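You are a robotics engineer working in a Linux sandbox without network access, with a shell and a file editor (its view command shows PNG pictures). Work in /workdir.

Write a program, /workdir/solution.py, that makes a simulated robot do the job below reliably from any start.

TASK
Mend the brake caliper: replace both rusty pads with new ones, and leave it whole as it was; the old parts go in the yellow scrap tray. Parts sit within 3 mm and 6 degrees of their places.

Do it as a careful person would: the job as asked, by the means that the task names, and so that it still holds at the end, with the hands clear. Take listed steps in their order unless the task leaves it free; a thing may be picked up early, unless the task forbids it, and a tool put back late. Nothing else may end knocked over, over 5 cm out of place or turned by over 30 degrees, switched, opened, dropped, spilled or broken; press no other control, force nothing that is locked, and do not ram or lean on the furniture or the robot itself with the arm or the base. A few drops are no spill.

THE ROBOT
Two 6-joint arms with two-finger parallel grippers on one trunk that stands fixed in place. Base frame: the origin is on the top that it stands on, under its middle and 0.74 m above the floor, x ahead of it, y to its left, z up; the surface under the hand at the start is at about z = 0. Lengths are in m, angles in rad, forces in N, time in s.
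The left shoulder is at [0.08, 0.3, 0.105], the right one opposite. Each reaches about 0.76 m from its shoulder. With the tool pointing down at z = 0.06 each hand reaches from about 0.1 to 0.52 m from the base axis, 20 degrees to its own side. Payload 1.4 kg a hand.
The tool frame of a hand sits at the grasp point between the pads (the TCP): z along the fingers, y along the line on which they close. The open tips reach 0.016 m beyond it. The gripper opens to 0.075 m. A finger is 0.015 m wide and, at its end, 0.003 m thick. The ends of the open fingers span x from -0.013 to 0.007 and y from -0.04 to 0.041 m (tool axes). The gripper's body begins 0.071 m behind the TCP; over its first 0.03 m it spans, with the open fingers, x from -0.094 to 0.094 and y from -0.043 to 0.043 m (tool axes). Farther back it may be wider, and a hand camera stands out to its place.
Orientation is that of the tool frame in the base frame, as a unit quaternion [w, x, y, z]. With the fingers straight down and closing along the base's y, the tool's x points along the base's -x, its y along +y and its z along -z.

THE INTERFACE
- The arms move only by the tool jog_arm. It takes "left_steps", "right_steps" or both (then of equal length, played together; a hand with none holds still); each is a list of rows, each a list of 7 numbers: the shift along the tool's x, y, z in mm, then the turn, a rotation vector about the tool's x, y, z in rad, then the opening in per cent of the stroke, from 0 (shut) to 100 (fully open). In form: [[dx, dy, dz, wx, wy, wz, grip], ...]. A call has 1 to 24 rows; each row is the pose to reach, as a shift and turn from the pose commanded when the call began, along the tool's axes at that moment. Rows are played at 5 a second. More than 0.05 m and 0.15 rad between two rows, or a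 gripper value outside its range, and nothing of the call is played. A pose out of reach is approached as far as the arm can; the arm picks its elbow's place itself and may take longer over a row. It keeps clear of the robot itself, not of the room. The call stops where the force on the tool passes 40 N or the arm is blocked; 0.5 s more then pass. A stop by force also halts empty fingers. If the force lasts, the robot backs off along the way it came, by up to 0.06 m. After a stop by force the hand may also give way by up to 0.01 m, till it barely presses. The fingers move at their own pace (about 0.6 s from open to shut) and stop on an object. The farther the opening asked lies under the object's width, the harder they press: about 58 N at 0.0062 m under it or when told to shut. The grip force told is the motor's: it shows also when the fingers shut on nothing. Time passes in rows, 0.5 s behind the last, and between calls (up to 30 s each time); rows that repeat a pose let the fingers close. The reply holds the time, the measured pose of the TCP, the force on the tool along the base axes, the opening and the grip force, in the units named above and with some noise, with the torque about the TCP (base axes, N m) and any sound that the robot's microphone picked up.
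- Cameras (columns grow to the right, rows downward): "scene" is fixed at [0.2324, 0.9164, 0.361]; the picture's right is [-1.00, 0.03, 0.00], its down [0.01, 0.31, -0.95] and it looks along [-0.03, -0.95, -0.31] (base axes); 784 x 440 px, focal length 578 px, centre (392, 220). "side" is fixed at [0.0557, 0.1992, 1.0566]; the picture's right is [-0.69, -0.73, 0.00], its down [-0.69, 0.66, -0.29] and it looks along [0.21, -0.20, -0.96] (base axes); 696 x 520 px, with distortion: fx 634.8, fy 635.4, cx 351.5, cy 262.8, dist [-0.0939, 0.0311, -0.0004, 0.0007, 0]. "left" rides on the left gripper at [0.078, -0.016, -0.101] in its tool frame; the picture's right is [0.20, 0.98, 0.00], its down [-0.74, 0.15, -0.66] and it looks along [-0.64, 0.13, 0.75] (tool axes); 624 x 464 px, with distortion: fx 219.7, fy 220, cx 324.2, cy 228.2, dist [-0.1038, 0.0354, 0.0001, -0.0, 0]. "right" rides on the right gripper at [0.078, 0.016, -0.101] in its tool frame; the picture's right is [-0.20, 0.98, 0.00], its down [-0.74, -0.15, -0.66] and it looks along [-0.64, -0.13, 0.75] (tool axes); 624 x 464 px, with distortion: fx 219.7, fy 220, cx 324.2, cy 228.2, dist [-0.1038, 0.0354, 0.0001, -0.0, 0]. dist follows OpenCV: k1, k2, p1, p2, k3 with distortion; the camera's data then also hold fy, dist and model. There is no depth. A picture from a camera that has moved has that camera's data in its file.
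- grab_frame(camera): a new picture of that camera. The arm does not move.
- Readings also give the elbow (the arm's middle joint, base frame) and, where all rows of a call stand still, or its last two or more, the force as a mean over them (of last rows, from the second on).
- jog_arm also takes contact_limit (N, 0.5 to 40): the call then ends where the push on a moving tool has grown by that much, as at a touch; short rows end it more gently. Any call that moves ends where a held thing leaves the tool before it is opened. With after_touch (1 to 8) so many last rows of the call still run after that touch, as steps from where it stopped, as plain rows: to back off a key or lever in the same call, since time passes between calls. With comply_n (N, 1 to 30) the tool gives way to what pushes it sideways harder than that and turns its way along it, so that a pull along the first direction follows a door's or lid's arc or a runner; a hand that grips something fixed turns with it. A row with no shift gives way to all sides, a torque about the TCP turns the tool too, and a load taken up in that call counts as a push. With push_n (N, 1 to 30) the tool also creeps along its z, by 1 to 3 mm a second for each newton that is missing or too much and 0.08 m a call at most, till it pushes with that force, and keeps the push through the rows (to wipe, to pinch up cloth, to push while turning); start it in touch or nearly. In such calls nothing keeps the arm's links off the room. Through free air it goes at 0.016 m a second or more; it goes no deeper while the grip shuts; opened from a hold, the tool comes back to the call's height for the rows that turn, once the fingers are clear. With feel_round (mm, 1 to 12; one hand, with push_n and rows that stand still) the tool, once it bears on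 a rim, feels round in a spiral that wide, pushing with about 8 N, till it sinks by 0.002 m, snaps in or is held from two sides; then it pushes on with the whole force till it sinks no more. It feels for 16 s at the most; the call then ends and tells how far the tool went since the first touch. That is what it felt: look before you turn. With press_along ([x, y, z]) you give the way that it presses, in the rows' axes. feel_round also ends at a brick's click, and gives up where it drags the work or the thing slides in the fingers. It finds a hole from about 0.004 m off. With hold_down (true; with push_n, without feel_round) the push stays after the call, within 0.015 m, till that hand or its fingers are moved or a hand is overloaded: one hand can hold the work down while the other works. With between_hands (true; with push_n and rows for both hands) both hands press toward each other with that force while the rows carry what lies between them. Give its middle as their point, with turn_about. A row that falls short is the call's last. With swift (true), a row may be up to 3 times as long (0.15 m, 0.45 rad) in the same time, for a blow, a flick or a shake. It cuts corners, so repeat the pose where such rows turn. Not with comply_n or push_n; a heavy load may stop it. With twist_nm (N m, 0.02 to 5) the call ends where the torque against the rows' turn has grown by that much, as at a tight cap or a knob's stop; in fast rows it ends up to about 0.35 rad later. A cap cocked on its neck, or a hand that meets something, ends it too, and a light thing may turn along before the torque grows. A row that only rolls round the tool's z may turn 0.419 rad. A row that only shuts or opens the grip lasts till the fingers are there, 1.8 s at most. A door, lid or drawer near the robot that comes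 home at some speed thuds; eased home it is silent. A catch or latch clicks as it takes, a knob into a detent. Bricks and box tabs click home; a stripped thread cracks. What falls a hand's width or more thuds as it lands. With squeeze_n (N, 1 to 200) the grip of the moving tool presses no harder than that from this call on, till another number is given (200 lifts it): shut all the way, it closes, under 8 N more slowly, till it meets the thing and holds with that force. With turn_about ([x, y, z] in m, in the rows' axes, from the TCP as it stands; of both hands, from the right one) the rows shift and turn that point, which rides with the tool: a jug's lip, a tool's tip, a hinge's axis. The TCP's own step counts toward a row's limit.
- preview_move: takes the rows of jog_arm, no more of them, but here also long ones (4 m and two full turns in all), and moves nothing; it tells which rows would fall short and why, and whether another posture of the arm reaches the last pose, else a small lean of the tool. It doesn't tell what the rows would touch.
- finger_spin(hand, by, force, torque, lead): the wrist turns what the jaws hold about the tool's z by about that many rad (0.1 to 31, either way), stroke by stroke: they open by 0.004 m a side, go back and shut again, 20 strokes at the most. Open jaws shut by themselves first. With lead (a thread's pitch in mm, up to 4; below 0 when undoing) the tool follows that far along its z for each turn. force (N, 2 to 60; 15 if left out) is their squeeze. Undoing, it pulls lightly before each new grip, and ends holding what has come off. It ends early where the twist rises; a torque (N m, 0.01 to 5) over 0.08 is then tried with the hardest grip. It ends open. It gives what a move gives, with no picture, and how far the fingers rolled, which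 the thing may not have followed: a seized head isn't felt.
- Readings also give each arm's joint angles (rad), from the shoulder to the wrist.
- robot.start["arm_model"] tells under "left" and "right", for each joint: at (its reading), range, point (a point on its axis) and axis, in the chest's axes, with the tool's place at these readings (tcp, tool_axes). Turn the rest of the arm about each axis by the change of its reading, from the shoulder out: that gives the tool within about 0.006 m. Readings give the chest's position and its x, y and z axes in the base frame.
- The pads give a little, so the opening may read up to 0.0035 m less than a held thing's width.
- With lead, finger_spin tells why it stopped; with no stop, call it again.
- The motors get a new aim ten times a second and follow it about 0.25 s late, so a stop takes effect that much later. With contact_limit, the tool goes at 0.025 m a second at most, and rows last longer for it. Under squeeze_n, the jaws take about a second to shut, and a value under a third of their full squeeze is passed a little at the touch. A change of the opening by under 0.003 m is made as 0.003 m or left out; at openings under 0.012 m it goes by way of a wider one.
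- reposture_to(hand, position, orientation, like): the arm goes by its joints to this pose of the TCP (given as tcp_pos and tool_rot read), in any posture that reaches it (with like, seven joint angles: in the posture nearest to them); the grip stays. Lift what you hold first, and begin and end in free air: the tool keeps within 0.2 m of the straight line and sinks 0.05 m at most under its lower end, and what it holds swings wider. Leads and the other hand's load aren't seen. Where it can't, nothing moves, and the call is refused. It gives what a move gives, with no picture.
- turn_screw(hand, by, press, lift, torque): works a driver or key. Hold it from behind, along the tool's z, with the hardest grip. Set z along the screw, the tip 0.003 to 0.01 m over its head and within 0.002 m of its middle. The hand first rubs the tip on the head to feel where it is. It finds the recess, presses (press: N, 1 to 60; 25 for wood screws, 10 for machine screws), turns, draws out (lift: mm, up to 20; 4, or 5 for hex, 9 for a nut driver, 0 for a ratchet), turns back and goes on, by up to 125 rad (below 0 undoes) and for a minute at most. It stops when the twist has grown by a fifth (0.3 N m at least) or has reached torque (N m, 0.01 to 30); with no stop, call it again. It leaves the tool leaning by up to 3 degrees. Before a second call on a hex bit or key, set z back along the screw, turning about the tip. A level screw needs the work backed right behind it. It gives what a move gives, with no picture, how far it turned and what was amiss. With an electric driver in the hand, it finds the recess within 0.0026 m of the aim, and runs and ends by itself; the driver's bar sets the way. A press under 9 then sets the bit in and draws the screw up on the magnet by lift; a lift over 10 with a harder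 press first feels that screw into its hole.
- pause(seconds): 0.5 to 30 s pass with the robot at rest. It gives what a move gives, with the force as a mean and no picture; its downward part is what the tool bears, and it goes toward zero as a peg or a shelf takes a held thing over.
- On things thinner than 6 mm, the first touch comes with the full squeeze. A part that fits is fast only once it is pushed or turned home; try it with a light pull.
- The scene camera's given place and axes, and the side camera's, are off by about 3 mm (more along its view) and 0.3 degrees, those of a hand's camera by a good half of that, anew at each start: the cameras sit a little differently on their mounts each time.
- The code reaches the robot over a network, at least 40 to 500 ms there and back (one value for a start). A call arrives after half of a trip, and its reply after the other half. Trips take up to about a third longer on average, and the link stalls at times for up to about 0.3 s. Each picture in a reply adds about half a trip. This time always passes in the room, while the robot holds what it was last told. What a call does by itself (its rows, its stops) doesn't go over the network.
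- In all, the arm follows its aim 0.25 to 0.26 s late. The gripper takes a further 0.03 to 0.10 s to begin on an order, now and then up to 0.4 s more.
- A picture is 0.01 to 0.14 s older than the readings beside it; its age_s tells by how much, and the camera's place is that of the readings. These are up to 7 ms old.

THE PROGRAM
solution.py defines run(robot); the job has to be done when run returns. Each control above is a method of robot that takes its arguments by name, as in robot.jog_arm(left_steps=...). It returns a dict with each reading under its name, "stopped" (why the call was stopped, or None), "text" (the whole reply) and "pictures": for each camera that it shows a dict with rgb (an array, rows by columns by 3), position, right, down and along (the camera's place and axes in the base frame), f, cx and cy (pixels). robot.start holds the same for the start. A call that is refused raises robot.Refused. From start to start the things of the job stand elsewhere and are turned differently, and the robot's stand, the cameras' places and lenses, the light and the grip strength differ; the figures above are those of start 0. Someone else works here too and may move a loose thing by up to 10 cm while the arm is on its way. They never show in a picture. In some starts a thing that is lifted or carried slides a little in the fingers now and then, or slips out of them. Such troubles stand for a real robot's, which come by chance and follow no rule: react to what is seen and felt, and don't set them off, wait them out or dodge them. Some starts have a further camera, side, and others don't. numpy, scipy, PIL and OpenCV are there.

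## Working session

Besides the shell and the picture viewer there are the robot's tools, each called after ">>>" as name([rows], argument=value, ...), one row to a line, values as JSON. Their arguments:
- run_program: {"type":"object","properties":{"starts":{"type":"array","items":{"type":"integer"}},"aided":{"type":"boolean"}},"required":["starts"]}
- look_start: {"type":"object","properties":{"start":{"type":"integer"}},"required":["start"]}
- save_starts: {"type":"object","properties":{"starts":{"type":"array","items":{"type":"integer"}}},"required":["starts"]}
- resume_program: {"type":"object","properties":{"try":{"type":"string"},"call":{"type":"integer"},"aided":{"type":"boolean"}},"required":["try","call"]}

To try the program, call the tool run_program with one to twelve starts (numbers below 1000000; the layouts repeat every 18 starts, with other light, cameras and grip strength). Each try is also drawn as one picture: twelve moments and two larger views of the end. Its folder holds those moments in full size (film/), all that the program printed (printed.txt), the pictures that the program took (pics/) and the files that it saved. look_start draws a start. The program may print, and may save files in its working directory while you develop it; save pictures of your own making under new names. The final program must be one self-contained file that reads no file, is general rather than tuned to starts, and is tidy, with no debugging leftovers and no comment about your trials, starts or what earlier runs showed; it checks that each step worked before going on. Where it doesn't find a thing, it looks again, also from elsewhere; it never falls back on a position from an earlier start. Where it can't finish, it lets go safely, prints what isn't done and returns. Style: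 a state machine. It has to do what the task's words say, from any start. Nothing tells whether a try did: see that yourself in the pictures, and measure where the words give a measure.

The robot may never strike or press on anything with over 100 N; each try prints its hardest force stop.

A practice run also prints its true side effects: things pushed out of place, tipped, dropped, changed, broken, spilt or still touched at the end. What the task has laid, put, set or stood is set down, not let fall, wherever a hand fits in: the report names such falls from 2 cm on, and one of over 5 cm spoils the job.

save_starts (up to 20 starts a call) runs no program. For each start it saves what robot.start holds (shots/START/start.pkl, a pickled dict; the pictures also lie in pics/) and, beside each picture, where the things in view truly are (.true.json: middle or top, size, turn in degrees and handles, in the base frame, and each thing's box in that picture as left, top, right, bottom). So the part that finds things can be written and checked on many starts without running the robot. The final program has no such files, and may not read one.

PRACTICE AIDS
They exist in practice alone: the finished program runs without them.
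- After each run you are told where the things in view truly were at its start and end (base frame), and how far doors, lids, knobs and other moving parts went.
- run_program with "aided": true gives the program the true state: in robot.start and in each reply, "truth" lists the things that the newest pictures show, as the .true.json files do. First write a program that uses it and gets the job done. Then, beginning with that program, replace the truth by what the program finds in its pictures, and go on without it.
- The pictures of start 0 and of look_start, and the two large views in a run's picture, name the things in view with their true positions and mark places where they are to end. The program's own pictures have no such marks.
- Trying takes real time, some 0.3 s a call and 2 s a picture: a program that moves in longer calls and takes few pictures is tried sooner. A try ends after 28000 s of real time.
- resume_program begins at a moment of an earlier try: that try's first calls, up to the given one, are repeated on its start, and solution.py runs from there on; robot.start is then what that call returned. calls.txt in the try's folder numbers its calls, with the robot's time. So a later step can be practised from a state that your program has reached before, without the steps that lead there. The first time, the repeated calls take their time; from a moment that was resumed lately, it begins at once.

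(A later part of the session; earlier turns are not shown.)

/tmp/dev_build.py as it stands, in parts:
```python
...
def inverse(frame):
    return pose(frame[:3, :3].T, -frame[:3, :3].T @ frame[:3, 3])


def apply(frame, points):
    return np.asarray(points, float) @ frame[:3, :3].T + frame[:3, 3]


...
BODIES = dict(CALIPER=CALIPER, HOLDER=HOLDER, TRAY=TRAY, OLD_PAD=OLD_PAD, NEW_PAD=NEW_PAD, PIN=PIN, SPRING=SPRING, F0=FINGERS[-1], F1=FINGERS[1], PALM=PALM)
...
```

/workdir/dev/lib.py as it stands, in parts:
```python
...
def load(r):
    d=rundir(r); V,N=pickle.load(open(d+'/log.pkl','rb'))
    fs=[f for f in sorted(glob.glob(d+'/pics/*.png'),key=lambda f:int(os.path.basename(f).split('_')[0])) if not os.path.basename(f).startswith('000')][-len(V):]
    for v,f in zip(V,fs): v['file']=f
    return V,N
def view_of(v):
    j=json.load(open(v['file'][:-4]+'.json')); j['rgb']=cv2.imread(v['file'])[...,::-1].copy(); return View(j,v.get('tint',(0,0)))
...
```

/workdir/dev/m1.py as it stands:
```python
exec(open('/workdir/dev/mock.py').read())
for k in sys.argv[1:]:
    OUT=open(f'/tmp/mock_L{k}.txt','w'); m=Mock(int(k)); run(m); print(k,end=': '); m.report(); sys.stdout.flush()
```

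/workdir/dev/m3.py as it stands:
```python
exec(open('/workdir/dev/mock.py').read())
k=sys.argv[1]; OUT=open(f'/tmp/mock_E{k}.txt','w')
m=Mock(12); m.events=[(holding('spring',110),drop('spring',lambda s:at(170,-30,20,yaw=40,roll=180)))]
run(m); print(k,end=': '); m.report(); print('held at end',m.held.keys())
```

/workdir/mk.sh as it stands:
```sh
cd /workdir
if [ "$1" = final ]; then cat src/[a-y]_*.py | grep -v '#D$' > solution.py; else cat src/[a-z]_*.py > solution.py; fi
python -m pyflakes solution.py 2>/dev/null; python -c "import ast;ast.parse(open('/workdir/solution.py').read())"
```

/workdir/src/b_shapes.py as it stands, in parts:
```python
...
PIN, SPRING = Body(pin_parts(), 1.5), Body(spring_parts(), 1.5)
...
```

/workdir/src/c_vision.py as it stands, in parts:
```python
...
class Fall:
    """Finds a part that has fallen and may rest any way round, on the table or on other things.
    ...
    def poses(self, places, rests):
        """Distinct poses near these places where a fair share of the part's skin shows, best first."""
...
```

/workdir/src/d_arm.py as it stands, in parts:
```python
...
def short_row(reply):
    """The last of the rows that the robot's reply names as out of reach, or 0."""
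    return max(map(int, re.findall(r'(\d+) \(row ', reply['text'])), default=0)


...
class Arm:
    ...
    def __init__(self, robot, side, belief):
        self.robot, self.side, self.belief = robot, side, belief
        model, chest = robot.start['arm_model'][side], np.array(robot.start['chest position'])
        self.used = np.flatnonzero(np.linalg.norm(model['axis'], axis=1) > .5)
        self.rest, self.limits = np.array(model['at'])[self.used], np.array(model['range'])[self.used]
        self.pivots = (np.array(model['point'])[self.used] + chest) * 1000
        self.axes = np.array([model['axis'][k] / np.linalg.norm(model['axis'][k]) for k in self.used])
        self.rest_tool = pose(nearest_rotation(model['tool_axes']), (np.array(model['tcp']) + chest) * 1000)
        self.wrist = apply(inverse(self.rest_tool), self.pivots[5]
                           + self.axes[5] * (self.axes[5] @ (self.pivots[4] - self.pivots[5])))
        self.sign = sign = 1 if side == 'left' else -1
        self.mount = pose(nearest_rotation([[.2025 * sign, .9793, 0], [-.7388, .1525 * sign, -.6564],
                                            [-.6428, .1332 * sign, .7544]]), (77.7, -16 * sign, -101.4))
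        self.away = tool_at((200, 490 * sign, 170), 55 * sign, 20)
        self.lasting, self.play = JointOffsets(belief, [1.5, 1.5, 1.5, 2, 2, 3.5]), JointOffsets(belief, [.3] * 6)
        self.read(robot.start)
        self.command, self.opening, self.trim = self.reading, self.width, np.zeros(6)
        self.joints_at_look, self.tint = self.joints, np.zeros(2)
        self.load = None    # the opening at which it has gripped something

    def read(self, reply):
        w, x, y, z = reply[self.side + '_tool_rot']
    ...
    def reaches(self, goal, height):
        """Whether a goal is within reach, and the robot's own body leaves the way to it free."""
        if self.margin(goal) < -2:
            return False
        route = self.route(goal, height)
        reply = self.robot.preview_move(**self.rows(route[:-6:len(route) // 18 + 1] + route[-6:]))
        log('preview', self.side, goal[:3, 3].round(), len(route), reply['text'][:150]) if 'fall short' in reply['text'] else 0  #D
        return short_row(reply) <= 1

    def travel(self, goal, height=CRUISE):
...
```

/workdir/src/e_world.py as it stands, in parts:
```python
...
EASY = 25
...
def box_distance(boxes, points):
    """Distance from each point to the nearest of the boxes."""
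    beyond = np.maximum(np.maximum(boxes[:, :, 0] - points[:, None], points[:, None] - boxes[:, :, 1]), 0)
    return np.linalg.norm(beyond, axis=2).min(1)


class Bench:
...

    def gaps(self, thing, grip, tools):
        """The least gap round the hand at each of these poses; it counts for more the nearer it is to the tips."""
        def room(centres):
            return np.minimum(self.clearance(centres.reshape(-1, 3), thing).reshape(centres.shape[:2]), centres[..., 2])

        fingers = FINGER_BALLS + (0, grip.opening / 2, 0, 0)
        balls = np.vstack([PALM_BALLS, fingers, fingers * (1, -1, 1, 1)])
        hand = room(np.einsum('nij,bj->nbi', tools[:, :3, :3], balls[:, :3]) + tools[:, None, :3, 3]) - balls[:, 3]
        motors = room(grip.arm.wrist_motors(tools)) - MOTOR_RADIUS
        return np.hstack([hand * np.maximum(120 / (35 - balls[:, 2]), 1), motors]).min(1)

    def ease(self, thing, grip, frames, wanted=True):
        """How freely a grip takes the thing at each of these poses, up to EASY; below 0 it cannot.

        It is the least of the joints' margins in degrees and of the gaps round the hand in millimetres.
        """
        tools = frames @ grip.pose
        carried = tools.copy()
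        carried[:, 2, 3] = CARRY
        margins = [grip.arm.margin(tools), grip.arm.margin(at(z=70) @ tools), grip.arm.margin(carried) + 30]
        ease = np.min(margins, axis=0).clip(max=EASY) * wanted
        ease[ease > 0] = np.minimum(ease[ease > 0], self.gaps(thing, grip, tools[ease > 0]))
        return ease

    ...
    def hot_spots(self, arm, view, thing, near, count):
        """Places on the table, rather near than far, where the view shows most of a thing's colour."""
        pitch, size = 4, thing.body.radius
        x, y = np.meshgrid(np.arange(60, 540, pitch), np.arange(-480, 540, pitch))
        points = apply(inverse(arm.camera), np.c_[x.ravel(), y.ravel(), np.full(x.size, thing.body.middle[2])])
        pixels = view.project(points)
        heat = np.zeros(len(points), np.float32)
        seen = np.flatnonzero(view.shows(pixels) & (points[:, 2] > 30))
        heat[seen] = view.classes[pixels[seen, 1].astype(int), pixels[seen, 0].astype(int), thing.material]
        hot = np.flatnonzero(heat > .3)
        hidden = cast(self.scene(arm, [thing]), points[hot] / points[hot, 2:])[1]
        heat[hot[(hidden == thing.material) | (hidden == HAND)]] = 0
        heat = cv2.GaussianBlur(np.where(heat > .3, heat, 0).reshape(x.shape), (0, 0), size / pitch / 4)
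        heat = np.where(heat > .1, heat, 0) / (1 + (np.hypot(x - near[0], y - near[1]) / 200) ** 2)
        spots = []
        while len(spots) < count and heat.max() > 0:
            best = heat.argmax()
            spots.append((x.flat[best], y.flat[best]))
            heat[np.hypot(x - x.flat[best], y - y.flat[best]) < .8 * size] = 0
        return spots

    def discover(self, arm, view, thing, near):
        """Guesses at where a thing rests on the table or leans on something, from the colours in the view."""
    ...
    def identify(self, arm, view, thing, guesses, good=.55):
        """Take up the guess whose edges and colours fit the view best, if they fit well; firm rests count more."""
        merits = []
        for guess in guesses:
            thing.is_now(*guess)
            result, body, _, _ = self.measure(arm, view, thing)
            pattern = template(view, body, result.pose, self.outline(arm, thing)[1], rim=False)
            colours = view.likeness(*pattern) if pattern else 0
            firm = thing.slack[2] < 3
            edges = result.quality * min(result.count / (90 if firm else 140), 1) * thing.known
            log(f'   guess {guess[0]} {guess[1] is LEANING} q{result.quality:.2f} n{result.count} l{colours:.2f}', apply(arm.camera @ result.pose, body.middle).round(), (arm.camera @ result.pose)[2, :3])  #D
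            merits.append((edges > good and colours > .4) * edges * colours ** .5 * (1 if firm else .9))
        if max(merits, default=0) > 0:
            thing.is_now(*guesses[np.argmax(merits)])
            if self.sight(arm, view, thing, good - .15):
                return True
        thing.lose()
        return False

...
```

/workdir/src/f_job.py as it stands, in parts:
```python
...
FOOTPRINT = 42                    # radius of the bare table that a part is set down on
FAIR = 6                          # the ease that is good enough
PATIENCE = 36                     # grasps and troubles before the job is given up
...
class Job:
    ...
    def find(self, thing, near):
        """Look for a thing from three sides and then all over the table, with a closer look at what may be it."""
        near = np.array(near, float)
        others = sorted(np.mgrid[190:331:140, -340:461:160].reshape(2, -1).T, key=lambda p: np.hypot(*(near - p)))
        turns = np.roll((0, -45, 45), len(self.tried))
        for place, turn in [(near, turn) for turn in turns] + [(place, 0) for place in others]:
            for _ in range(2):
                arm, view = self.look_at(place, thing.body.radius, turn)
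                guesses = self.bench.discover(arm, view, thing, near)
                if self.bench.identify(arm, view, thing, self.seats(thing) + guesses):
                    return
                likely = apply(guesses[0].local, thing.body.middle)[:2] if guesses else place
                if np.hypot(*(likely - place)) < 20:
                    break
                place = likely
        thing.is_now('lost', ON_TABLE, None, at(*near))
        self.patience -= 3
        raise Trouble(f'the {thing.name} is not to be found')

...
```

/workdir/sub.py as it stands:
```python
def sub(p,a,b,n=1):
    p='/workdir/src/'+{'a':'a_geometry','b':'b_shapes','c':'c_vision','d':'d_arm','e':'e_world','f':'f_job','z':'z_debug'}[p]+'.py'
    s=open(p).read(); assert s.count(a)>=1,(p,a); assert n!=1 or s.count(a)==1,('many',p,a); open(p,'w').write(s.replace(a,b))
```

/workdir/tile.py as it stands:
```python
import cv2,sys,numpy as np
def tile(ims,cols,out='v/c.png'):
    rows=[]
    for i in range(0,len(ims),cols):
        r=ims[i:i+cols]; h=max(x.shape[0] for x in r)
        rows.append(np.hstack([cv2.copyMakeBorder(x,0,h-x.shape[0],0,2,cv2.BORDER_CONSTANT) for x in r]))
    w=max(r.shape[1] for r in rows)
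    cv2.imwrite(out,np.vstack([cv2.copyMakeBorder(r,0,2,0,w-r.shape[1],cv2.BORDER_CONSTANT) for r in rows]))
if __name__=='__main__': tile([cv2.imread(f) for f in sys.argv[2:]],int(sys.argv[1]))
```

```bash
cd /workdir; cp -r src src_v10; cat > /tmp/ed.py <<'EOF'
exec(open('/workdir/sub.py').read())
sub('e','''        heat = cv2.GaussianBlur(np.where(heat > .3, heat, 0).reshape(x.shape), (0, 0), size / pitch / 4)
        heat = np.where(heat > .1, heat, 0) / (1 + (np.hypot(x - near[0], y - near[1]) / 200) ** 2)
''','''        heat, around = (cv2.GaussianBlur(np.where(heat > .3, heat, 0).reshape(x.shape), (0, 0), size / pitch / k)
                        for k in (4, 1))
        heat = np.where(heat > .1, heat, 0) * (1 - around) ** 2 / (1 + (np.hypot(x - near[0], y - near[1]) / 200) ** 2)
''')
sub('e','''"""Places on the table, rather near than far, where the view shows most of a thing's colour."""''',
 '''"""Places on the table, rather near than far, where the view shows a patch of a thing's colour and size."""''')
sub('e','''    def gaps(self, thing, grip, tools):''','''    def sinks_in(self, thing, frame):
        """Whether a thing in this pose would reach well into another one that stands on the table."""
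        points = apply(frame, .85 * thing.body.corners + .15 * thing.body.middle)
        return any(box_distance(other.boxes, apply(inverse(other.pose), points)).min() == 0
                   for other in self.things if other is not thing and other.place == 'table')

    def gaps(self, thing, grip, tools):''')
sub('e','''            edges = result.quality * min(result.count / (90 if firm else 140), 1) * thing.known
''','''            sunk = firm and thing.parent is None and self.sinks_in(thing, arm.camera @ result.pose)
            edges = result.quality * min(result.count / (90 if firm else 140), 1) * (thing.known and not sunk)
''')
sub('e','''        ease = np.min(margins, axis=0).clip(max=EASY) * wanted
''','''        ease = np.min(margins, axis=0).clip(max=EASY) * wanted * ~grip.arm.shuns(tools)
''')
sub('d','''        self.load = None    # the opening at which it has gripped something
''','''        self.load = None    # the opening at which it has gripped something
        self.barred = []    # goals to which the robot's own body is in the way
''')
sub('d','''        return short_row(reply) <= 1
''','''        self.barred += [goal] * (short_row(reply) > 1)
        return short_row(reply) <= 1

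    def shuns(self, tools):
        """Which of these poses are all but the same as a barred one."""
        near = np.zeros(len(tools), bool)
        for goal in self.barred:
            turns = np.degrees(np.arccos((((tools * goal)[:, :3, :3].sum((1, 2)) - 1) / 2).clip(-1, 1)))
            near |= np.linalg.norm((tools - goal)[:, :3, 3], axis=1) + 2 * turns < 15
        return near
''')
sub('f','''                guesses = self.bench.discover(arm, view, thing, near)
''','''                guesses = self.bench.discover(arm, view, thing, place)
''')
sub('f','''                likely = apply(guesses[0].local, thing.body.middle)[:2] if guesses else place
''','''                likely = apply(guesses[0].local, thing.body.middle)[:2] if guesses else place
                likely = np.minimum(likely, (max(place[0], FARTHEST), np.inf))
''')
sub('f','''FAIR = 6 ''','''FARTHEST = 360                    # how far ahead the hands go to look at something that they are not sure of
FAIR = 6 ''')
EOF
python /tmp/ed.py; sh mk.sh; cat dev/x2.py; cat dev/m2.py; sed -n 80,120p dev/mock.py
```

```text
exec(open('/workdir/dev/cov.py').read().split('def tab_grip')[0])
OUT=sys.stdout
rng=np.random.default_rng(int(sys.argv[1]))
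for t in range(6):
    k=rng.integers(18); m,j=setup(k); sp=j.spring; j.part=sp; j.goal='seated'; j.side=0
    while True:
        p=np.array([rng.uniform(130,400),m.C[1,3]+rng.uniform(-220,170),10.])
        if j.bench.clearance(p[None],sp)[0]>38: break
    sp.is_now('table',ON_TABLE,None,at(p[0],p[1],0,yaw=rng.uniform(0,180))@at(z=13,roll=180))
    print('---',k,p.round(),(p-m.C[:3,3]).round(),round(yaw_of(sp.pose)))
    for n in range(4):
        t0=time.time(); final,every=j.grips()
        rated=[(g,j.bench.ease(sp,g,sp.pose[None],takes(g,sp.pose))[0]) for g in final+every]; rated=[e for e in rated if e[1]>0]
        if not rated: print('no grip'); break
        g,spots=j.plan_stopover(rated,final,every)
        if not spots: print('no spot'); break
        T=spots[0]@g.pose
        print('  tilt',round(np.degrees(np.arccos(abs(g.pose[2,2])))),len(spots),spots[0][:3,3].round(),round(spots[0][2,2],2),'margin',g.arm.margin(T).round(),'J',np.degrees(g.arm.solve(T)).round(),round(time.time()-t0,1),'s')
        if tips(spots[0]): break
        sp.is_now('table',ON_TABLE,None,spots[0])
exec(open('/workdir/dev/mock.py').read())
k=sys.argv[1]; OUT=open(f'/tmp/mock_E{k}.txt','w')
def gone(name):
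    def f(s): s.T[name][1]=at(2000,2000,0)
    return f
if k=='a': m=Mock(4); m.events=[(holding('old-1',90),gone('tray'))]
if k=='b': m=Mock(12); m.events=[(holding('old-1',90),move(['tray'],at(-60,70,yaw=20))),(holding('old1',90),move(['holder','new-1','new1'],at(-50,-80,yaw=-25))),(holding('spring',110),drop('spring',lambda s:at(170,-30,20,yaw=40)))]
run(m); print(k,end=': '); m.report(); print('held at end',m.held.keys())
    def report(s):
        for n,(B,F) in s.T.items():
            if n[:3] in('pin','new','spr'):
                seat=SPRING_SEAT if n=='spring' else (PIN_SEATS if n[0]=='p' else PAD_SEATS)[int(n[3:])]
                e=offset(inverse(s.C)@F,seat); print(n,round(np.linalg.norm(e[:3]),1),round(np.degrees(np.linalg.norm(e[3:]))),end='; ')
            if n[:3]=='old': print(n,apply(inverse(s.T['tray'][1])@F,B.middle).round(),end='; ')
        print(s.calls,'calls',s.pics,'pics',round(s.clock),OUT.name)
def holding(name,z=0,side=None): return lambda s: any(h[0]==name and side in(None,n) for n,h in s.held.items()) and s.T[name][1][2,3]>z
def drop(name,F):
    def f(s): s.held={n:h for n,h in s.held.items() if h[0]!=name}; s.T[name][1]=F(s); s.settle(name)
    return f
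def move(names,M):
    def f(s):
        c=at(*s.T[names[0]][1][:3,3])
        for n in names: s.T[n][1]=c@M@inverse(c)@s.T[n][1]
    return f
def save(end=True): pass
```

```bash
cd /workdir; python - <<'EOF'
exec(open('/workdir/sub.py').read())
sub('d','+ 2 * turns < 15','+ 2 * turns < 18')
EOF
sh mk.sh; nproc; export OMP_NUM_THREADS=1 OPENBLAS_NUM_THREADS=1; (python dev/m1.py 2 > /tmp/o1 2>&1 &  python dev/m2.py a > /tmp/o2 2>&1 & python dev/m2.py b > /tmp/o3 2>&1 & python dev/m3.py c > /tmp/o4 2>&1 & wait); tail -n 8 /tmp/o1 /tmp/o2 /tmp/o3 /tmp/o4
```

```text
2
==> /tmp/o1 <==
Both pads are replaced, and the caliper is whole again.
2: spring 0.1 0; pin-1 0.3 0; old-1 [ 20. -45.  12.]; new-1 0.2 0; pin1 0.3 0; old1 [26. 47. 12.]; new1 0.4 0; 308 calls 86 pics 505 /tmp/mock_L2.txt

==> /tmp/o2 <==

==> /tmp/o3 <==
Trouble: something slipped out of the left hand.
Trouble: the tray is not where it was.
Trouble: the holder is not where it was.
Both pads are replaced, and the caliper is whole again.
b: spring 0.1 0; pin-1 0.4 0; old-1 [ 18. -37.  12.]; new-1 0.1 0; pin1 0.4 0; old1 [17. 51. 12.]; new1 0.3 0; 321 calls 92 pics 530 /tmp/mock_Eb.txt
held at end dict_keys([])

==> /tmp/o4 <==
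Trouble: something slipped out of the left hand.
Both pads are replaced, and the caliper is whole again.
c: spring 0.1 0; pin-1 0.4 0; old-1 [ 18. -52.  12.]; new-1 0.1 0; pin1 0.4 0; old1 [19. 52. 12.]; new1 0.3 0; 344 calls 95 pics 582 /tmp/mock_Ec.txt
held at end dict_keys([])
```

```bash
cd /workdir; ls -la /tmp/mock_Ea.txt /tmp/o2; tail -n 12 /tmp/mock_Ea.txt | cut -c1-200; free -m; dmesg 2>/dev/null | tail -3; ps aux | grep -c m2.py
```

```text
-rw-r--r-- 1 agent agent 3154 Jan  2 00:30 /tmp/mock_Ea.txt
-rw-r--r-- 1 agent agent    0 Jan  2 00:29 /tmp/o2
  slide 15 F0.0 [-0.0 -0.0 0.1 -0.0 -0.1 -0.0] [-0.5, -0.1, -0.3]  []
  slide 20 F0.0 [-0.0 -0.0 0.1 -0.0 -0.1 -0.0] [-0.5, -0.1, -0.3]  []
  slide 25 F0.0 [-0.0 -0.0 0.1 -0.0 -0.1 -0.0] [-0.5, -0.1, -0.3]  []
  slide 30 F0.0 [-0.0 -0.0 0.1 -0.0 -0.1 -0.0] [-0.5, -0.1, -0.3]  []
  slide 32 F0.0 [-0.0 -0.0 0.1 -0.0 -0.1 -0.0] [-0.5, -0.1, -0.3]  []
== check_parked pin -1 54.6
  #10 n13 caliper q0.92 n643 l0.94 [0.1 -0.0 -0.1 -0.0 0.0 -0.0] 
  #10 n14 pin q0.92 n205 l0.84 [-0.0 -0.1 0.1 0.0 0.1 0.0] 
drawn 32.03 []
== pry_pin pin -1 54.6
  #11 n15 caliper q0.92 n439 l0.88 [0.0 0.0 0.1 -0.0 0.0 0.0] 
  #11 n16 pin q0.82 n194 l0.96 [0.1 0.0 -0.1 0.0 -0.0 -0.0] 
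               total        used        free      shared  buff/cache   available
Mem:            3984         325        3677          13         206        3659
Swap:              0           0           0
1
```

```bash
cd /workdir; export OMP_NUM_THREADS=1 OPENBLAS_NUM_THREADS=1; cat > /tmp/mem.py <<'EOF'
import sys,resource
sys.argv=sys.argv[1:]
exec(open(sys.argv[0]).read())
print('peak MB',resource.getrusage(resource.RUSAGE_SELF).ru_maxrss/1000)
EOF
timeout 550 python /tmp/mem.py dev/m2.py a; echo rc $?
```

```text
Trouble: the tray is not where it was.
Trouble: the tray is not to be found.
Trouble: the tray is not to be found.
Trouble: the tray is not to be found.
Trouble: the tray is not to be found.
Trouble: the tray is not to be found.
Trouble: the tray is not to be found.
Not done, as these are not in their places: old pad, old pad, new pad, new pad, spring, pin, pin.
a: spring 211.5 45; pin-1 71.0 0; old-1 [-1815. -2185.    33.]; new-1 191.6 2; pin1 71.0 0; old1 [-1726. -1900.    63.]; new1 198.8 178; 256 calls 145 pics 498 /tmp/mock_Ea.txt
held at end dict_keys([])
peak MB 1356.556
rc 0
```

```bash
cd /workdir; export OMP_NUM_THREADS=1 OPENBLAS_NUM_THREADS=1; cat > /tmp/f1.py <<'EOF'
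exec(open('/workdir/dev/lib.py').read())
import resource
def peak(s): print(s,resource.getrusage(resource.RUSAGE_SELF).ru_maxrss//1000)
V,N=load('044_start204'); peak('start')
ns=[n for n in N if n['name']=='spring' and n['place'] in('table','ajar','fallen')]
for n in ns[:1]+ns[-3:]:
    v=V[n['view']]; view=view_of(v); others=[(BODIES[b],T) for b,T in n['others'] if b]
    f=Fall(view,n['camera'],SPRING,others); peak('fall')
    f.poses([(280,140)],[np.eye(4)]); peak('poses')
EOF
python /tmp/f1.py; python /tmp/mem.py dev/x2.py 1 | tail -3
```

```text
start 93
fall 244
poses 394
fall 407
poses 424
fall 510
poses 510
fall 510
poses 510
stopover right 7.21 4.51 2 4.51 44.63
  tilt 45 118 [ 325. -212.   32.] 0.37 margin 22.0 J [-23.  19. 138.  41.  24.  71.] 9.3 s
peak MB 482.408
```

```bash
cd /workdir; sh mk.sh final; wc -l solution.py; awk 'length>120' solution.py | head; grep -nE "log\(|#D|truth|open\(|pickle|start [0-9]|LAST|show\(" solution.py; python -m pyflakes solution.py; python -c "
import solution; print('ok')"; rm -rf __pycache__; cp solution.py final_v11.py
```

```text
1797 solution.py
306:        self.features = np.dstack([(r - g) / (r + g), (g - b) / (g + b), np.log(soft.max(2))]) - np.float32([*tint, 0])
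1408:        score = (12 * np.log(best.clip(.1, 2.5 * FAIR)) + 4 * (best > FAIR + 1) + .1 * room.clip(max=40)
ok
python3.13: No module named pyflakes
```

>>> run_program(starts=[400,401,402,403,404,405,406,407,408,409,410,411])

```text
start 400: the program ran to its end; ended at 721 s after 499 calls; force stops 0; side effects: none; picture: runs/045_start400/film.png
truly, at the start (base frame, m): new blue pad middle [0.301, -0.082, 0.043], turned -88.0 degrees; new blue pad middle [0.371, -0.08, 0.043], turned -88.0 degrees; pad spring middle [0.26, 0.1, 0.087], turned -90.0 degrees; pad pin middle [0.252, 0.124, 0.087], turned -90.0 degrees; pad pin middle [0.252, 0.076, 0.087], turned -90.0 degrees; rusty pad middle [0.246, 0.1, 0.063], turned -90.0 degrees; rusty pad middle [0.274, 0.1, 0.063], turned 90.0 degrees; scrap top [0.22, 0.355, 0.004], turned -90.0 degrees; yellow scrap tray middle [0.22, 0.355, 0.014], turned -90.0 degrees; leaflet middle [0.464, 0.237, 0.133], turned -83.0 degrees; brake fluid bottle middle [0.58, -0.32, 0.088], turned -90.0 degrees; copper grease can middle [0.57, -0.42, 0.108], turned -105.0 degrees; pad holder middle [0.336, -0.081, 0.013], turned -88.0 degrees; engine oil bottle middle [0.57, -0.65, 0.112], turned -82.0 degrees; brake pad box middle [0.57, 0.59, 0.038], turned -86.0 degrees
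truly, at the end (base frame, m): new blue pad middle [0.246, 0.101, 0.063], turned -90.0 degrees; new blue pad middle [0.274, 0.101, 0.063], turned 89.0 degrees; pad spring middle [0.26, 0.1, 0.087], turned -90.0 degrees; pad pin middle [0.252, 0.124, 0.087], turned -90.0 degrees; pad pin middle [0.252, 0.076, 0.087], turned -90.0 degrees; rusty pad middle [0.23, 0.338, 0.012], turned -6.0 degrees; rusty pad middle [0.235, 0.405, 0.014], turned -141.0 degrees; scrap top [0.22, 0.355, 0.004], turned -90.0 degrees; yellow scrap tray middle [0.22, 0.355, 0.014], turned -90.0 degrees; leaflet middle [0.464, 0.237, 0.133], turned -83.0 degrees; copper grease can middle [0.57, -0.42, 0.108], turned -105.0 degrees; brake pad box middle [0.57, 0.59, 0.038], turned -86.0 degrees; engine oil bottle middle [0.57, -0.65, 0.112], turned -82.0 degrees; brake fluid bottle middle [0.58, -0.32, 0.088], turned -90.0 degrees; idler gear middle [0.195, -0.915, 0.031], turned -86.0 degrees
Trouble: the spring is not where it was.
Both pads are replaced, and the caliper is whole again.

start 401: the program ran to its end; ended at 749 s after 530 calls; force stops 0; side effects: none; picture: runs/045_start401/film.png
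truly, at the start (base frame, m): new blue pad middle [0.293, -0.136, 0.043], turned -93.0 degrees; new blue pad middle [0.363, -0.14, 0.043], turned -93.0 degrees; pad spring middle [0.36, 0.1, 0.087], turned -90.0 degrees; pad pin middle [0.352, 0.124, 0.087], turned -90.0 degrees; pad pin middle [0.352, 0.076, 0.087], turned -90.0 degrees; rusty pad middle [0.346, 0.1, 0.063], turned -90.0 degrees; rusty pad middle [0.374, 0.1, 0.063], turned 90.0 degrees; scrap top [0.32, 0.355, 0.004], turned -90.0 degrees; yellow scrap tray middle [0.32, 0.355, 0.014], turned -90.0 degrees; pad holder middle [0.328, -0.138, 0.013], turned -93.0 degrees; leaflet middle [0.572, 0.16, 0.133], turned -73.0 degrees; brake fluid bottle middle [0.68, -0.32, 0.088], turned -90.0 degrees; copper grease can middle [0.67, -0.42, 0.108], turned -105.0 degrees; brake pad box middle [0.67, 0.59, 0.038], turned -86.0 degrees; engine oil bottle middle [0.67, -0.65, 0.112], turned -82.0 degrees
truly, at the end (base frame, m): new blue pad middle [0.346, 0.1, 0.063], turned -90.0 degrees; new blue pad middle [0.374, 0.1, 0.063], turned 90.0 degrees; pad spring middle [0.361, 0.099, 0.087], turned -90.0 degrees; pad pin middle [0.352, 0.124, 0.087], turned -90.0 degrees; pad pin middle [0.352, 0.076, 0.087], turned -90.0 degrees; rusty pad middle [0.32, 0.31, 0.012], turned 2.0 degrees; rusty pad middle [0.315, 0.402, 0.012], turned 174.0 degrees; scrap top [0.32, 0.355, 0.004], turned -90.0 degrees; yellow scrap tray middle [0.32, 0.355, 0.014], turned -90.0 degrees; pad holder middle [0.328, -0.138, 0.013], turned -93.0 degrees
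Both pads are replaced, and the caliper is whole again.

start 402: the program ran to its end; ended at 545 s after 462 calls; force stops 0; side effects: none; picture: runs/045_start402/film.png
truly, at the start (base frame, m): new blue pad middle [0.25, -0.17, 0.043], turned -66.0 degrees; new blue pad middle [0.314, -0.141, 0.043], turned -66.0 degrees; pad spring middle [0.36, 0.1, 0.087], turned -90.0 degrees; pad pin middle [0.352, 0.124, 0.087], turned -90.0 degrees; pad pin middle [0.352, 0.076, 0.087], turned -90.0 degrees; rusty pad middle [0.346, 0.1, 0.063], turned -90.0 degrees; rusty pad middle [0.374, 0.1, 0.063], turned 90.0 degrees; scrap top [0.32, 0.355, 0.004], turned -90.0 degrees; yellow scrap tray middle [0.32, 0.355, 0.014], turned -90.0 degrees; pad holder middle [0.282, -0.156, 0.013], turned -66.0 degrees; leaflet middle [0.631, 0.219, 0.133], turned -89.0 degrees; brake fluid bottle middle [0.68, -0.32, 0.088], turned -90.0 degrees; copper grease can middle [0.67, -0.42, 0.108], turned -105.0 degrees; brake pad box middle [0.67, 0.59, 0.038], turned -86.0 degrees; engine oil bottle middle [0.67, -0.65, 0.112], turned -82.0 degrees
truly, at the end (base frame, m): new blue pad middle [0.346, 0.1, 0.063], turned -90.0 degrees; new blue pad middle [0.374, 0.101, 0.063], turned 90.0 degrees; pad spring middle [0.361, 0.101, 0.087], turned -90.0 degrees; pad pin middle [0.352, 0.124, 0.087], turned -90.0 degrees; pad pin middle [0.352, 0.076, 0.087], turned -90.0 degrees; rusty pad middle [0.319, 0.309, 0.012], turned 3.0 degrees; rusty pad middle [0.322, 0.401, 0.012], turned 177.0 degrees; scrap top [0.32, 0.355, 0.004], turned -90.0 degrees; yellow scrap tray middle [0.32, 0.355, 0.014], turned -90.0 degrees; pad holder middle [0.282, -0.156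, 0.013], turned -66.0 degrees
Both pads are replaced, and the caliper is whole again.

start 403: the program ran to its end; ended at 561 s after 483 calls; force stops 0; side effects: none; picture: runs/045_start403/film.png
truly, at the start (base frame, m): new blue pad middle [0.17, -0.083, 0.043], turned -50.0 degrees; new blue pad middle [0.224, -0.039, 0.043], turned -50.0 degrees; pad spring middle [0.36, 0.15, 0.087], turned -90.0 degrees; pad pin middle [0.352, 0.174, 0.087], turned -90.0 degrees; pad pin middle [0.352, 0.126, 0.087], turned -90.0 degrees; rusty pad middle [0.346, 0.15, 0.063], turned -90.0 degrees; rusty pad middle [0.374, 0.15, 0.063], turned 90.0 degrees; scrap top [0.32, 0.405, 0.004], turned -90.0 degrees; yellow scrap tray middle [0.32, 0.405, 0.014], turned -90.0 degrees; leaflet middle [0.608, 0.173, 0.133], turned -90.0 degrees; copper grease can middle [0.67, -0.37, 0.108], turned -105.0 degrees; brake fluid bottle middle [0.68, -0.27, 0.088], turned -90.0 degrees; pad holder middle [0.197, -0.061, 0.013], turned -50.0 degrees; engine oil bottle middle [0.67, -0.6, 0.112], turned -82.0 degrees; brake pad box middle [0.67, 0.64, 0.038], turned -86.0 degrees
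truly, at the end (base frame, m): new blue pad middle [0.346, 0.151, 0.063], turned -90.0 degrees; new blue pad middle [0.374, 0.15, 0.063], turned 90.0 degrees; pad spring middle [0.361, 0.15, 0.087], turned -90.0 degrees; pad pin middle [0.352, 0.174, 0.087], turned -90.0 degrees; pad pin middle [0.352, 0.126, 0.087], turned -90.0 degrees; rusty pad middle [0.321, 0.358, 0.012], turned 19.0 degrees; rusty pad middle [0.321, 0.45, 0.012], turned 177.0 degrees; scrap top [0.32, 0.405, 0.004], turned -90.0 degrees; yellow scrap tray middle [0.32, 0.405, 0.014], turned -90.0 degrees
Both pads are replaced, and the caliper is whole again.

start 404: the program ran to its end; ended at 713 s after 501 calls; force stops 0; side effects: none; picture: runs/045_start404/film.png
truly, at the start (base frame, m): new blue pad middle [0.125, -0.088, 0.043], turned -108.0 degrees; new blue pad middle [0.192, -0.11, 0.043], turned -108.0 degrees; pad spring middle [0.26, 0.1, 0.087], turned -90.0 degrees; pad pin middle [0.252, 0.124, 0.087], turned -90.0 degrees; pad pin middle [0.252, 0.076, 0.087], turned -90.0 degrees; rusty pad middle [0.246, 0.1, 0.063], turned -90.0 degrees; rusty pad middle [0.274, 0.1, 0.063], turned 90.0 degrees; scrap top [0.22, 0.355, 0.004], turned -90.0 degrees; yellow scrap tray middle [0.22, 0.355, 0.014], turned -90.0 degrees; brake fluid bottle middle [0.58, -0.32, 0.088], turned -90.0 degrees; copper grease can middle [0.57, -0.42, 0.108], turned -105.0 degrees; leaflet middle [0.471, 0.099, 0.133], turned -88.0 degrees; pad holder middle [0.159, -0.099, 0.013], turned -108.0 degrees; engine oil bottle middle [0.57, -0.65, 0.112], turned -82.0 degrees; brake pad box middle [0.57, 0.59, 0.038], turned -86.0 degrees
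truly, at the end (base frame, m): new blue pad middle [0.246, 0.1, 0.063], turned -90.0 degrees; new blue pad middle [0.274, 0.101, 0.063], turned 90.0 degrees; pad spring middle [0.261, 0.101, 0.087], turned -90.0 degrees; pad pin middle [0.252, 0.124, 0.087], turned -90.0 degrees; pad pin middle [0.252, 0.076, 0.087], turned -90.0 degrees; rusty pad middle [0.234, 0.3, 0.012], turned -12.0 degrees; rusty pad middle [0.243, 0.389, 0.012], turned -148.0 degrees; scrap top [0.22, 0.355, 0.004], turned -90.0 degrees; yellow scrap tray middle [0.22, 0.355, 0.014], turned -90.0 degrees; copper grease can middle [0.57, -0.42, 0.108], turned -105.0 degrees; engine oil bottle middle [0.57, -0.65, 0.112], turned -82.0 degrees; brake pad box middle [0.57, 0.59, 0.038], turned -86.0 degrees; brake fluid bottle middle [0.58, -0.32, 0.088], turned -90.0 degrees; pad holder middle [0.159, -0.099, 0.013], turned -108.0 degrees
Both pads are replaced, and the caliper is whole again.

start 405: the program ran to its end; ended at 692 s after 505 calls; force stops 0; side effects: none; picture: runs/045_start405/film.png
truly, at the start (base frame, m): new blue pad middle [0.316, -0.225, 0.043], turned -60.0 degrees; new blue pad middle [0.377, -0.191, 0.043], turned -60.0 degrees; pad spring middle [0.26, 0.05, 0.087], turned -90.0 degrees; pad pin middle [0.252, 0.074, 0.087], turned -90.0 degrees; pad pin middle [0.252, 0.026, 0.087], turned -90.0 degrees; rusty pad middle [0.246, 0.05, 0.063], turned -90.0 degrees; rusty pad middle [0.274, 0.05, 0.063], turned 90.0 degrees; scrap top [0.22, 0.305, 0.004], turned -90.0 degrees; pad holder middle [0.346, -0.208, 0.013], turned -60.0 degrees; leaflet middle [0.484, 0.13, 0.133], turned -95.0 degrees; brake fluid bottle middle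 [0.58, -0.37, 0.088], turned -90.0 degrees; yellow scrap tray middle [0.22, 0.305, 0.014], turned -90.0 degrees; copper grease can middle [0.57, -0.47, 0.108], turned -105.0 degrees; brake pad box middle [0.57, 0.54, 0.038], turned -86.0 degrees; engine oil bottle middle [0.57, -0.7, 0.112], turned -82.0 degrees
truly, at the end (base frame, m): new blue pad middle [0.246, 0.05, 0.063], turned -90.0 degrees; new blue pad middle [0.274, 0.049, 0.063], turned 90.0 degrees; pad spring middle [0.26, 0.05, 0.087], turned -90.0 degrees; pad pin middle [0.252, 0.074, 0.087], turned -90.0 degrees; pad pin middle [0.252, 0.026, 0.087], turned -90.0 degrees; rusty pad middle [0.237, 0.254, 0.012], turned -27.0 degrees; rusty pad middle [0.237, 0.338, 0.014], turned -150.0 degrees; scrap top [0.22, 0.305, 0.004], turned -90.0 degrees; yellow scrap tray middle [0.22, 0.305, 0.014], turned -90.0 degrees; pad holder middle [0.346, -0.208, 0.013], turned -60.0 degrees; copper grease can middle [0.57, -0.47, 0.108], turned -105.0 degrees; brake pad box middle [0.57, 0.54, 0.038], turned -86.0 degrees; brake fluid bottle middle [0.58, -0.37, 0.088], turned -90.0 degrees; engine oil bottle middle [0.57, -0.7, 0.112], turned -82.0 degrees; leaflet middle [0.484, 0.13, 0.133], turned -95.0 degrees
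Both pads are replaced, and the caliper is whole again.

start 406: the program ran to its end; ended at 616 s after 493 calls; force stops 0; side effects: none; picture: runs/045_start406/film.png
truly, at the start (base frame, m): new blue pad middle [0.117, -0.037, 0.043], turned -119.0 degrees; new blue pad middle [0.178, -0.071, 0.043], turned -119.0 degrees; pad spring middle [0.26, 0.1, 0.087], turned -90.0 degrees; pad pin middle [0.252, 0.124, 0.087], turned -90.0 degrees; pad pin middle [0.252, 0.076, 0.087], turned -90.0 degrees; rusty pad middle [0.246, 0.1, 0.063], turned -90.0 degrees; rusty pad middle [0.274, 0.1, 0.063], turned 90.0 degrees; scrap top [0.22, 0.355, 0.004], turned -90.0 degrees; yellow scrap tray middle [0.22, 0.355, 0.014], turned -90.0 degrees; leaflet middle [0.466, 0.25, 0.133], turned -78.0 degrees; brake fluid bottle middle [0.58, -0.32, 0.088], turned -90.0 degrees; copper grease can middle [0.57, -0.42, 0.108], turned -105.0 degrees; pad holder middle [0.147, -0.054, 0.013], turned -119.0 degrees; engine oil bottle middle [0.57, -0.65, 0.112], turned -82.0 degrees; brake pad box middle [0.57, 0.59, 0.038], turned -86.0 degrees
truly, at the end (base frame, m): new blue pad middle [0.246, 0.101, 0.063], turned -90.0 degrees; new blue pad middle [0.274, 0.101, 0.063], turned 90.0 degrees; pad spring middle [0.261, 0.1, 0.087], turned -90.0 degrees; pad pin middle [0.252, 0.124, 0.087], turned -90.0 degrees; pad pin middle [0.252, 0.076, 0.087], turned -90.0 degrees; rusty pad middle [0.235, 0.302, 0.012], turned -13.0 degrees; rusty pad middle [0.235, 0.406, 0.012], turned -151.0 degrees; scrap top [0.22, 0.355, 0.004], turned -90.0 degrees; yellow scrap tray middle [0.22, 0.355, 0.014], turned -90.0 degrees; copper grease can middle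 [0.57, -0.42, 0.108], turned -105.0 degrees; leaflet middle [0.466, 0.25, 0.133], turned -78.0 degrees; engine oil bottle middle [0.57, -0.65, 0.112], turned -82.0 degrees; brake fluid bottle middle [0.58, -0.32, 0.088], turned -90.0 degrees; brake pad box middle [0.57, 0.59, 0.038], turned -86.0 degrees
Both pads are replaced, and the caliper is whole again.

start 407: the program ran to its end; ended at 681 s after 496 calls; force stops 0; side effects: none; picture: runs/045_start407/film.png
truly, at the start (base frame, m): new blue pad middle [0.202, -0.158, 0.043], turned -52.0 degrees; new blue pad middle [0.258, -0.115, 0.043], turned -52.0 degrees; pad spring middle [0.31, 0.05, 0.087], turned -90.0 degrees; pad pin middle [0.302, 0.074, 0.087], turned -90.0 degrees; pad pin middle [0.302, 0.026, 0.087], turned -90.0 degrees; rusty pad middle [0.296, 0.05, 0.063], turned -90.0 degrees; rusty pad middle [0.324, 0.05, 0.063], turned 90.0 degrees; scrap top [0.27, 0.305, 0.004], turned -90.0 degrees; yellow scrap tray middle [0.27, 0.305, 0.014], turned -90.0 degrees; leaflet middle [0.545, 0.166, 0.133], turned -96.0 degrees; brake fluid bottle middle [0.63, -0.37, 0.088], turned -90.0 degrees; pad holder middle [0.23, -0.136, 0.013], turned -52.0 degrees; copper grease can middle [0.62, -0.47, 0.108], turned -105.0 degrees; brake pad box middle [0.62, 0.54, 0.038], turned -86.0 degrees
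truly, at the end (base frame, m): new blue pad middle [0.296, 0.05, 0.063], turned -90.0 degrees; new blue pad middle [0.324, 0.051, 0.063], turned 90.0 degrees; pad spring middle [0.31, 0.05, 0.087], turned -90.0 degrees; pad pin middle [0.302, 0.074, 0.087], turned -90.0 degrees; pad pin middle [0.302, 0.026, 0.087], turned -90.0 degrees; rusty pad middle [0.287, 0.252, 0.012], turned -12.0 degrees; rusty pad middle [0.285, 0.357, 0.012], turned -167.0 degrees; scrap top [0.27, 0.305, 0.004], turned -90.0 degrees; yellow scrap tray middle [0.27, 0.305, 0.014], turned -90.0 degrees; pad holder middle [0.23, -0.136, 0.013], turned -52.0 degrees; brake pad box middle [0.62, 0.54, 0.038], turned -86.0 degrees; copper grease can middle [0.62, -0.47, 0.108], turned -105.0 degrees
Both pads are replaced, and the caliper is whole again.

start 408: the program ran to its end; ended at 608 s after 454 calls; force stops 0; side effects: none; picture: runs/045_start408/film.png
truly, at the start (base frame, m): new blue pad middle [0.296, -0.149, 0.043], turned -90.0 degrees; new blue pad middle [0.366, -0.149, 0.043], turned -90.0 degrees; pad spring middle [0.31, 0.05, 0.087], turned -90.0 degrees; pad pin middle [0.302, 0.074, 0.087], turned -90.0 degrees; pad pin middle [0.302, 0.026, 0.087], turned -90.0 degrees; rusty pad middle [0.296, 0.05, 0.063], turned -90.0 degrees; rusty pad middle [0.324, 0.05, 0.063], turned 90.0 degrees; scrap top [0.27, 0.305, 0.004], turned -90.0 degrees; yellow scrap tray middle [0.27, 0.305, 0.014], turned -90.0 degrees; pad holder middle [0.331, -0.149, 0.013], turned -90.0 degrees; brake fluid bottle middle [0.63, -0.37, 0.088], turned -90.0 degrees; copper grease can middle [0.62, -0.47, 0.108], turned -105.0 degrees; leaflet middle [0.574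, 0.051, 0.133], turned -92.0 degrees; brake pad box middle [0.62, 0.54, 0.038], turned -86.0 degrees
truly, at the end (base frame, m): new blue pad middle [0.296, 0.05, 0.063], turned -90.0 degrees; new blue pad middle [0.325, 0.049, 0.063], turned 90.0 degrees; pad spring middle [0.311, 0.05, 0.087], turned -90.0 degrees; pad pin middle [0.302, 0.074, 0.087], turned -90.0 degrees; pad pin middle [0.302, 0.026, 0.087], turned -90.0 degrees; rusty pad middle [0.283, 0.253, 0.012], turned -13.0 degrees; rusty pad middle [0.283, 0.359, 0.012], turned -153.0 degrees; scrap top [0.27, 0.305, 0.004], turned -90.0 degrees; yellow scrap tray middle [0.27, 0.305, 0.014], turned -90.0 degrees; pad holder middle [0.331, -0.149, 0.013], turned -90.0 degrees; copper grease can middle [0.62, -0.47, 0.108], turned -105.0 degrees; brake pad box middle [0.62, 0.54, 0.038], turned -86.0 degrees
Both pads are replaced, and the caliper is whole again.

start 409: the program ran to its end; ended at 628 s after 474 calls; force stops 0; side effects: none; picture: runs/045_start409/film.png
truly, at the start (base frame, m): new blue pad middle [0.185, -0.102, 0.043], turned -67.0 degrees; new blue pad middle [0.249, -0.075, 0.043], turned -67.0 degrees; pad spring middle [0.36, 0.1, 0.087], turned -90.0 degrees; pad pin middle [0.352, 0.124, 0.087], turned -90.0 degrees; pad pin middle [0.352, 0.076, 0.087], turned -90.0 degrees; rusty pad middle [0.346, 0.1, 0.063], turned -90.0 degrees; rusty pad middle [0.374, 0.1, 0.063], turned 90.0 degrees; scrap top [0.32, 0.355, 0.004], turned -90.0 degrees; yellow scrap tray middle [0.32, 0.355, 0.014], turned -90.0 degrees; leaflet middle [0.572, 0.194, 0.133], turned -96.0 degrees; brake fluid bottle middle [0.68, -0.32, 0.088], turned -90.0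 degrees; copper grease can middle [0.67, -0.42, 0.108], turned -105.0 degrees; pad holder middle [0.217, -0.089, 0.013], turned -67.0 degrees; brake pad box middle [0.67, 0.59, 0.038], turned -86.0 degrees; engine oil bottle middle [0.67, -0.65, 0.112], turned -82.0 degrees
truly, at the end (base frame, m): new blue pad middle [0.346, 0.1, 0.063], turned -90.0 degrees; new blue pad middle [0.374, 0.099, 0.063], turned 90.0 degrees; pad spring middle [0.36, 0.1, 0.087], turned -90.0 degrees; pad pin middle [0.352, 0.124, 0.087], turned -90.0 degrees; pad pin middle [0.352, 0.076, 0.087], turned -90.0 degrees; rusty pad middle [0.318, 0.312, 0.012], turned 4.0 degrees; rusty pad middle [0.318, 0.402, 0.012], turned -180.0 degrees; scrap top [0.32, 0.355, 0.004], turned -90.0 degrees; yellow scrap tray middle [0.32, 0.355, 0.014], turned -90.0 degrees; pad holder middle [0.217, -0.089, 0.013], turned -67.0 degrees
Both pads are replaced, and the caliper is whole again.

start 410: the program ran to its end; ended at 702 s after 546 calls; force stops 0; side effects: none; picture: runs/045_start410/film.png
truly, at the start (base frame, m): new blue pad middle [0.313, -0.182, 0.043], turned -80.0 degrees; new blue pad middle [0.382, -0.169, 0.043], turned -80.0 degrees; pad spring middle [0.36, 0.05, 0.087], turned -90.0 degrees; pad pin middle [0.352, 0.074, 0.087], turned -90.0 degrees; pad pin middle [0.352, 0.026, 0.087], turned -90.0 degrees; rusty pad middle [0.346, 0.05, 0.063], turned -90.0 degrees; rusty pad middle [0.374, 0.05, 0.063], turned 90.0 degrees; scrap top [0.32, 0.305, 0.004], turned -90.0 degrees; yellow scrap tray middle [0.32, 0.305, 0.014], turned -90.0 degrees; pad holder middle [0.348, -0.175, 0.013], turned -80.0 degrees; leaflet middle [0.579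, 0.148, 0.133], turned -89.0 degrees; brake fluid bottle middle [0.68, -0.37, 0.088], turned -90.0 degrees; copper grease can middle [0.67, -0.47, 0.108], turned -105.0 degrees; brake pad box middle [0.67, 0.54, 0.038], turned -86.0 degrees
truly, at the end (base frame, m): new blue pad middle [0.346, 0.05, 0.063], turned -90.0 degrees; new blue pad middle [0.374, 0.051, 0.063], turned 90.0 degrees; pad spring middle [0.362, 0.05, 0.087], turned -90.0 degrees; pad pin middle [0.352, 0.074, 0.087], turned -90.0 degrees; pad pin middle [0.352, 0.026, 0.087], turned -90.0 degrees; rusty pad middle [0.319, 0.26, 0.012], turned 4.0 degrees; rusty pad middle [0.34, 0.351, 0.012], turned 162.0 degrees; scrap top [0.32, 0.305, 0.004], turned -90.0 degrees; yellow scrap tray middle [0.32, 0.305, 0.014], turned -90.0 degrees; pad holder middle [0.348, -0.175, 0.013], turned -80.0 degrees
Trouble: something slipped out of the left hand.
Trouble: something slipped out of the right hand.
Trouble: something slipped out of the right hand.
Both pads are replaced, and the caliper is whole again.

start 411: the program ran to its end; ended at 730 s after 513 calls; force stops 1, the hardest at 44 N; side effects: none; picture: runs/045_start411/film.png
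truly, at the start (base frame, m): new blue pad middle [0.28, -0.091, 0.043], turned -115.0 degrees; new blue pad middle [0.344, -0.121, 0.043], turned -115.0 degrees; pad spring middle [0.36, 0.15, 0.087], turned -90.0 degrees; pad pin middle [0.352, 0.174, 0.087], turned -90.0 degrees; pad pin middle [0.352, 0.126, 0.087], turned -90.0 degrees; rusty pad middle [0.346, 0.15, 0.063], turned -90.0 degrees; rusty pad middle [0.374, 0.15, 0.063], turned 90.0 degrees; scrap top [0.32, 0.405, 0.004], turned -90.0 degrees; yellow scrap tray middle [0.32, 0.405, 0.014], turned -90.0 degrees; leaflet middle [0.559, 0.136, 0.133], turned -78.0 degrees; pad holder middle [0.312, -0.106, 0.013], turned -115.0 degrees; copper grease can middle [0.67, -0.37, 0.108], turned -105.0 degrees; brake fluid bottle middle [0.68, -0.27, 0.088], turned -90.0 degrees; engine oil bottle middle [0.67, -0.6, 0.112], turned -82.0 degrees; brake pad box middle [0.67, 0.64, 0.038], turned -86.0 degrees
truly, at the end (base frame, m): new blue pad middle [0.346, 0.151, 0.063], turned -90.0 degrees; new blue pad middle [0.374, 0.15, 0.063], turned 90.0 degrees; pad spring middle [0.359, 0.151, 0.087], turned -92.0 degrees; pad pin middle [0.352, 0.174, 0.087], turned -90.0 degrees; pad pin middle [0.352, 0.126, 0.087], turned -90.0 degrees; rusty pad middle [0.3, 0.36, 0.012], turned 18.0 degrees; rusty pad middle [0.319, 0.451, 0.012], turned 175.0 degrees; scrap top [0.32, 0.405, 0.004], turned -90.0 degrees; yellow scrap tray middle [0.32, 0.405, 0.014], turned -90.0 degrees; idler gear middle [0.295, -0.865, 0.031], turned -86.0 degrees; pad holder middle [0.308, -0.108, 0.013], turned -116.0 degrees
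Trouble: the left hand was stopped: stopped in row 1 (left hand): the force on the tool passed its limit at 44 N (the readings are from after the stop); the commanded pose is now the measured one.
Both pads are replaced, and the caliper is whole again.
```

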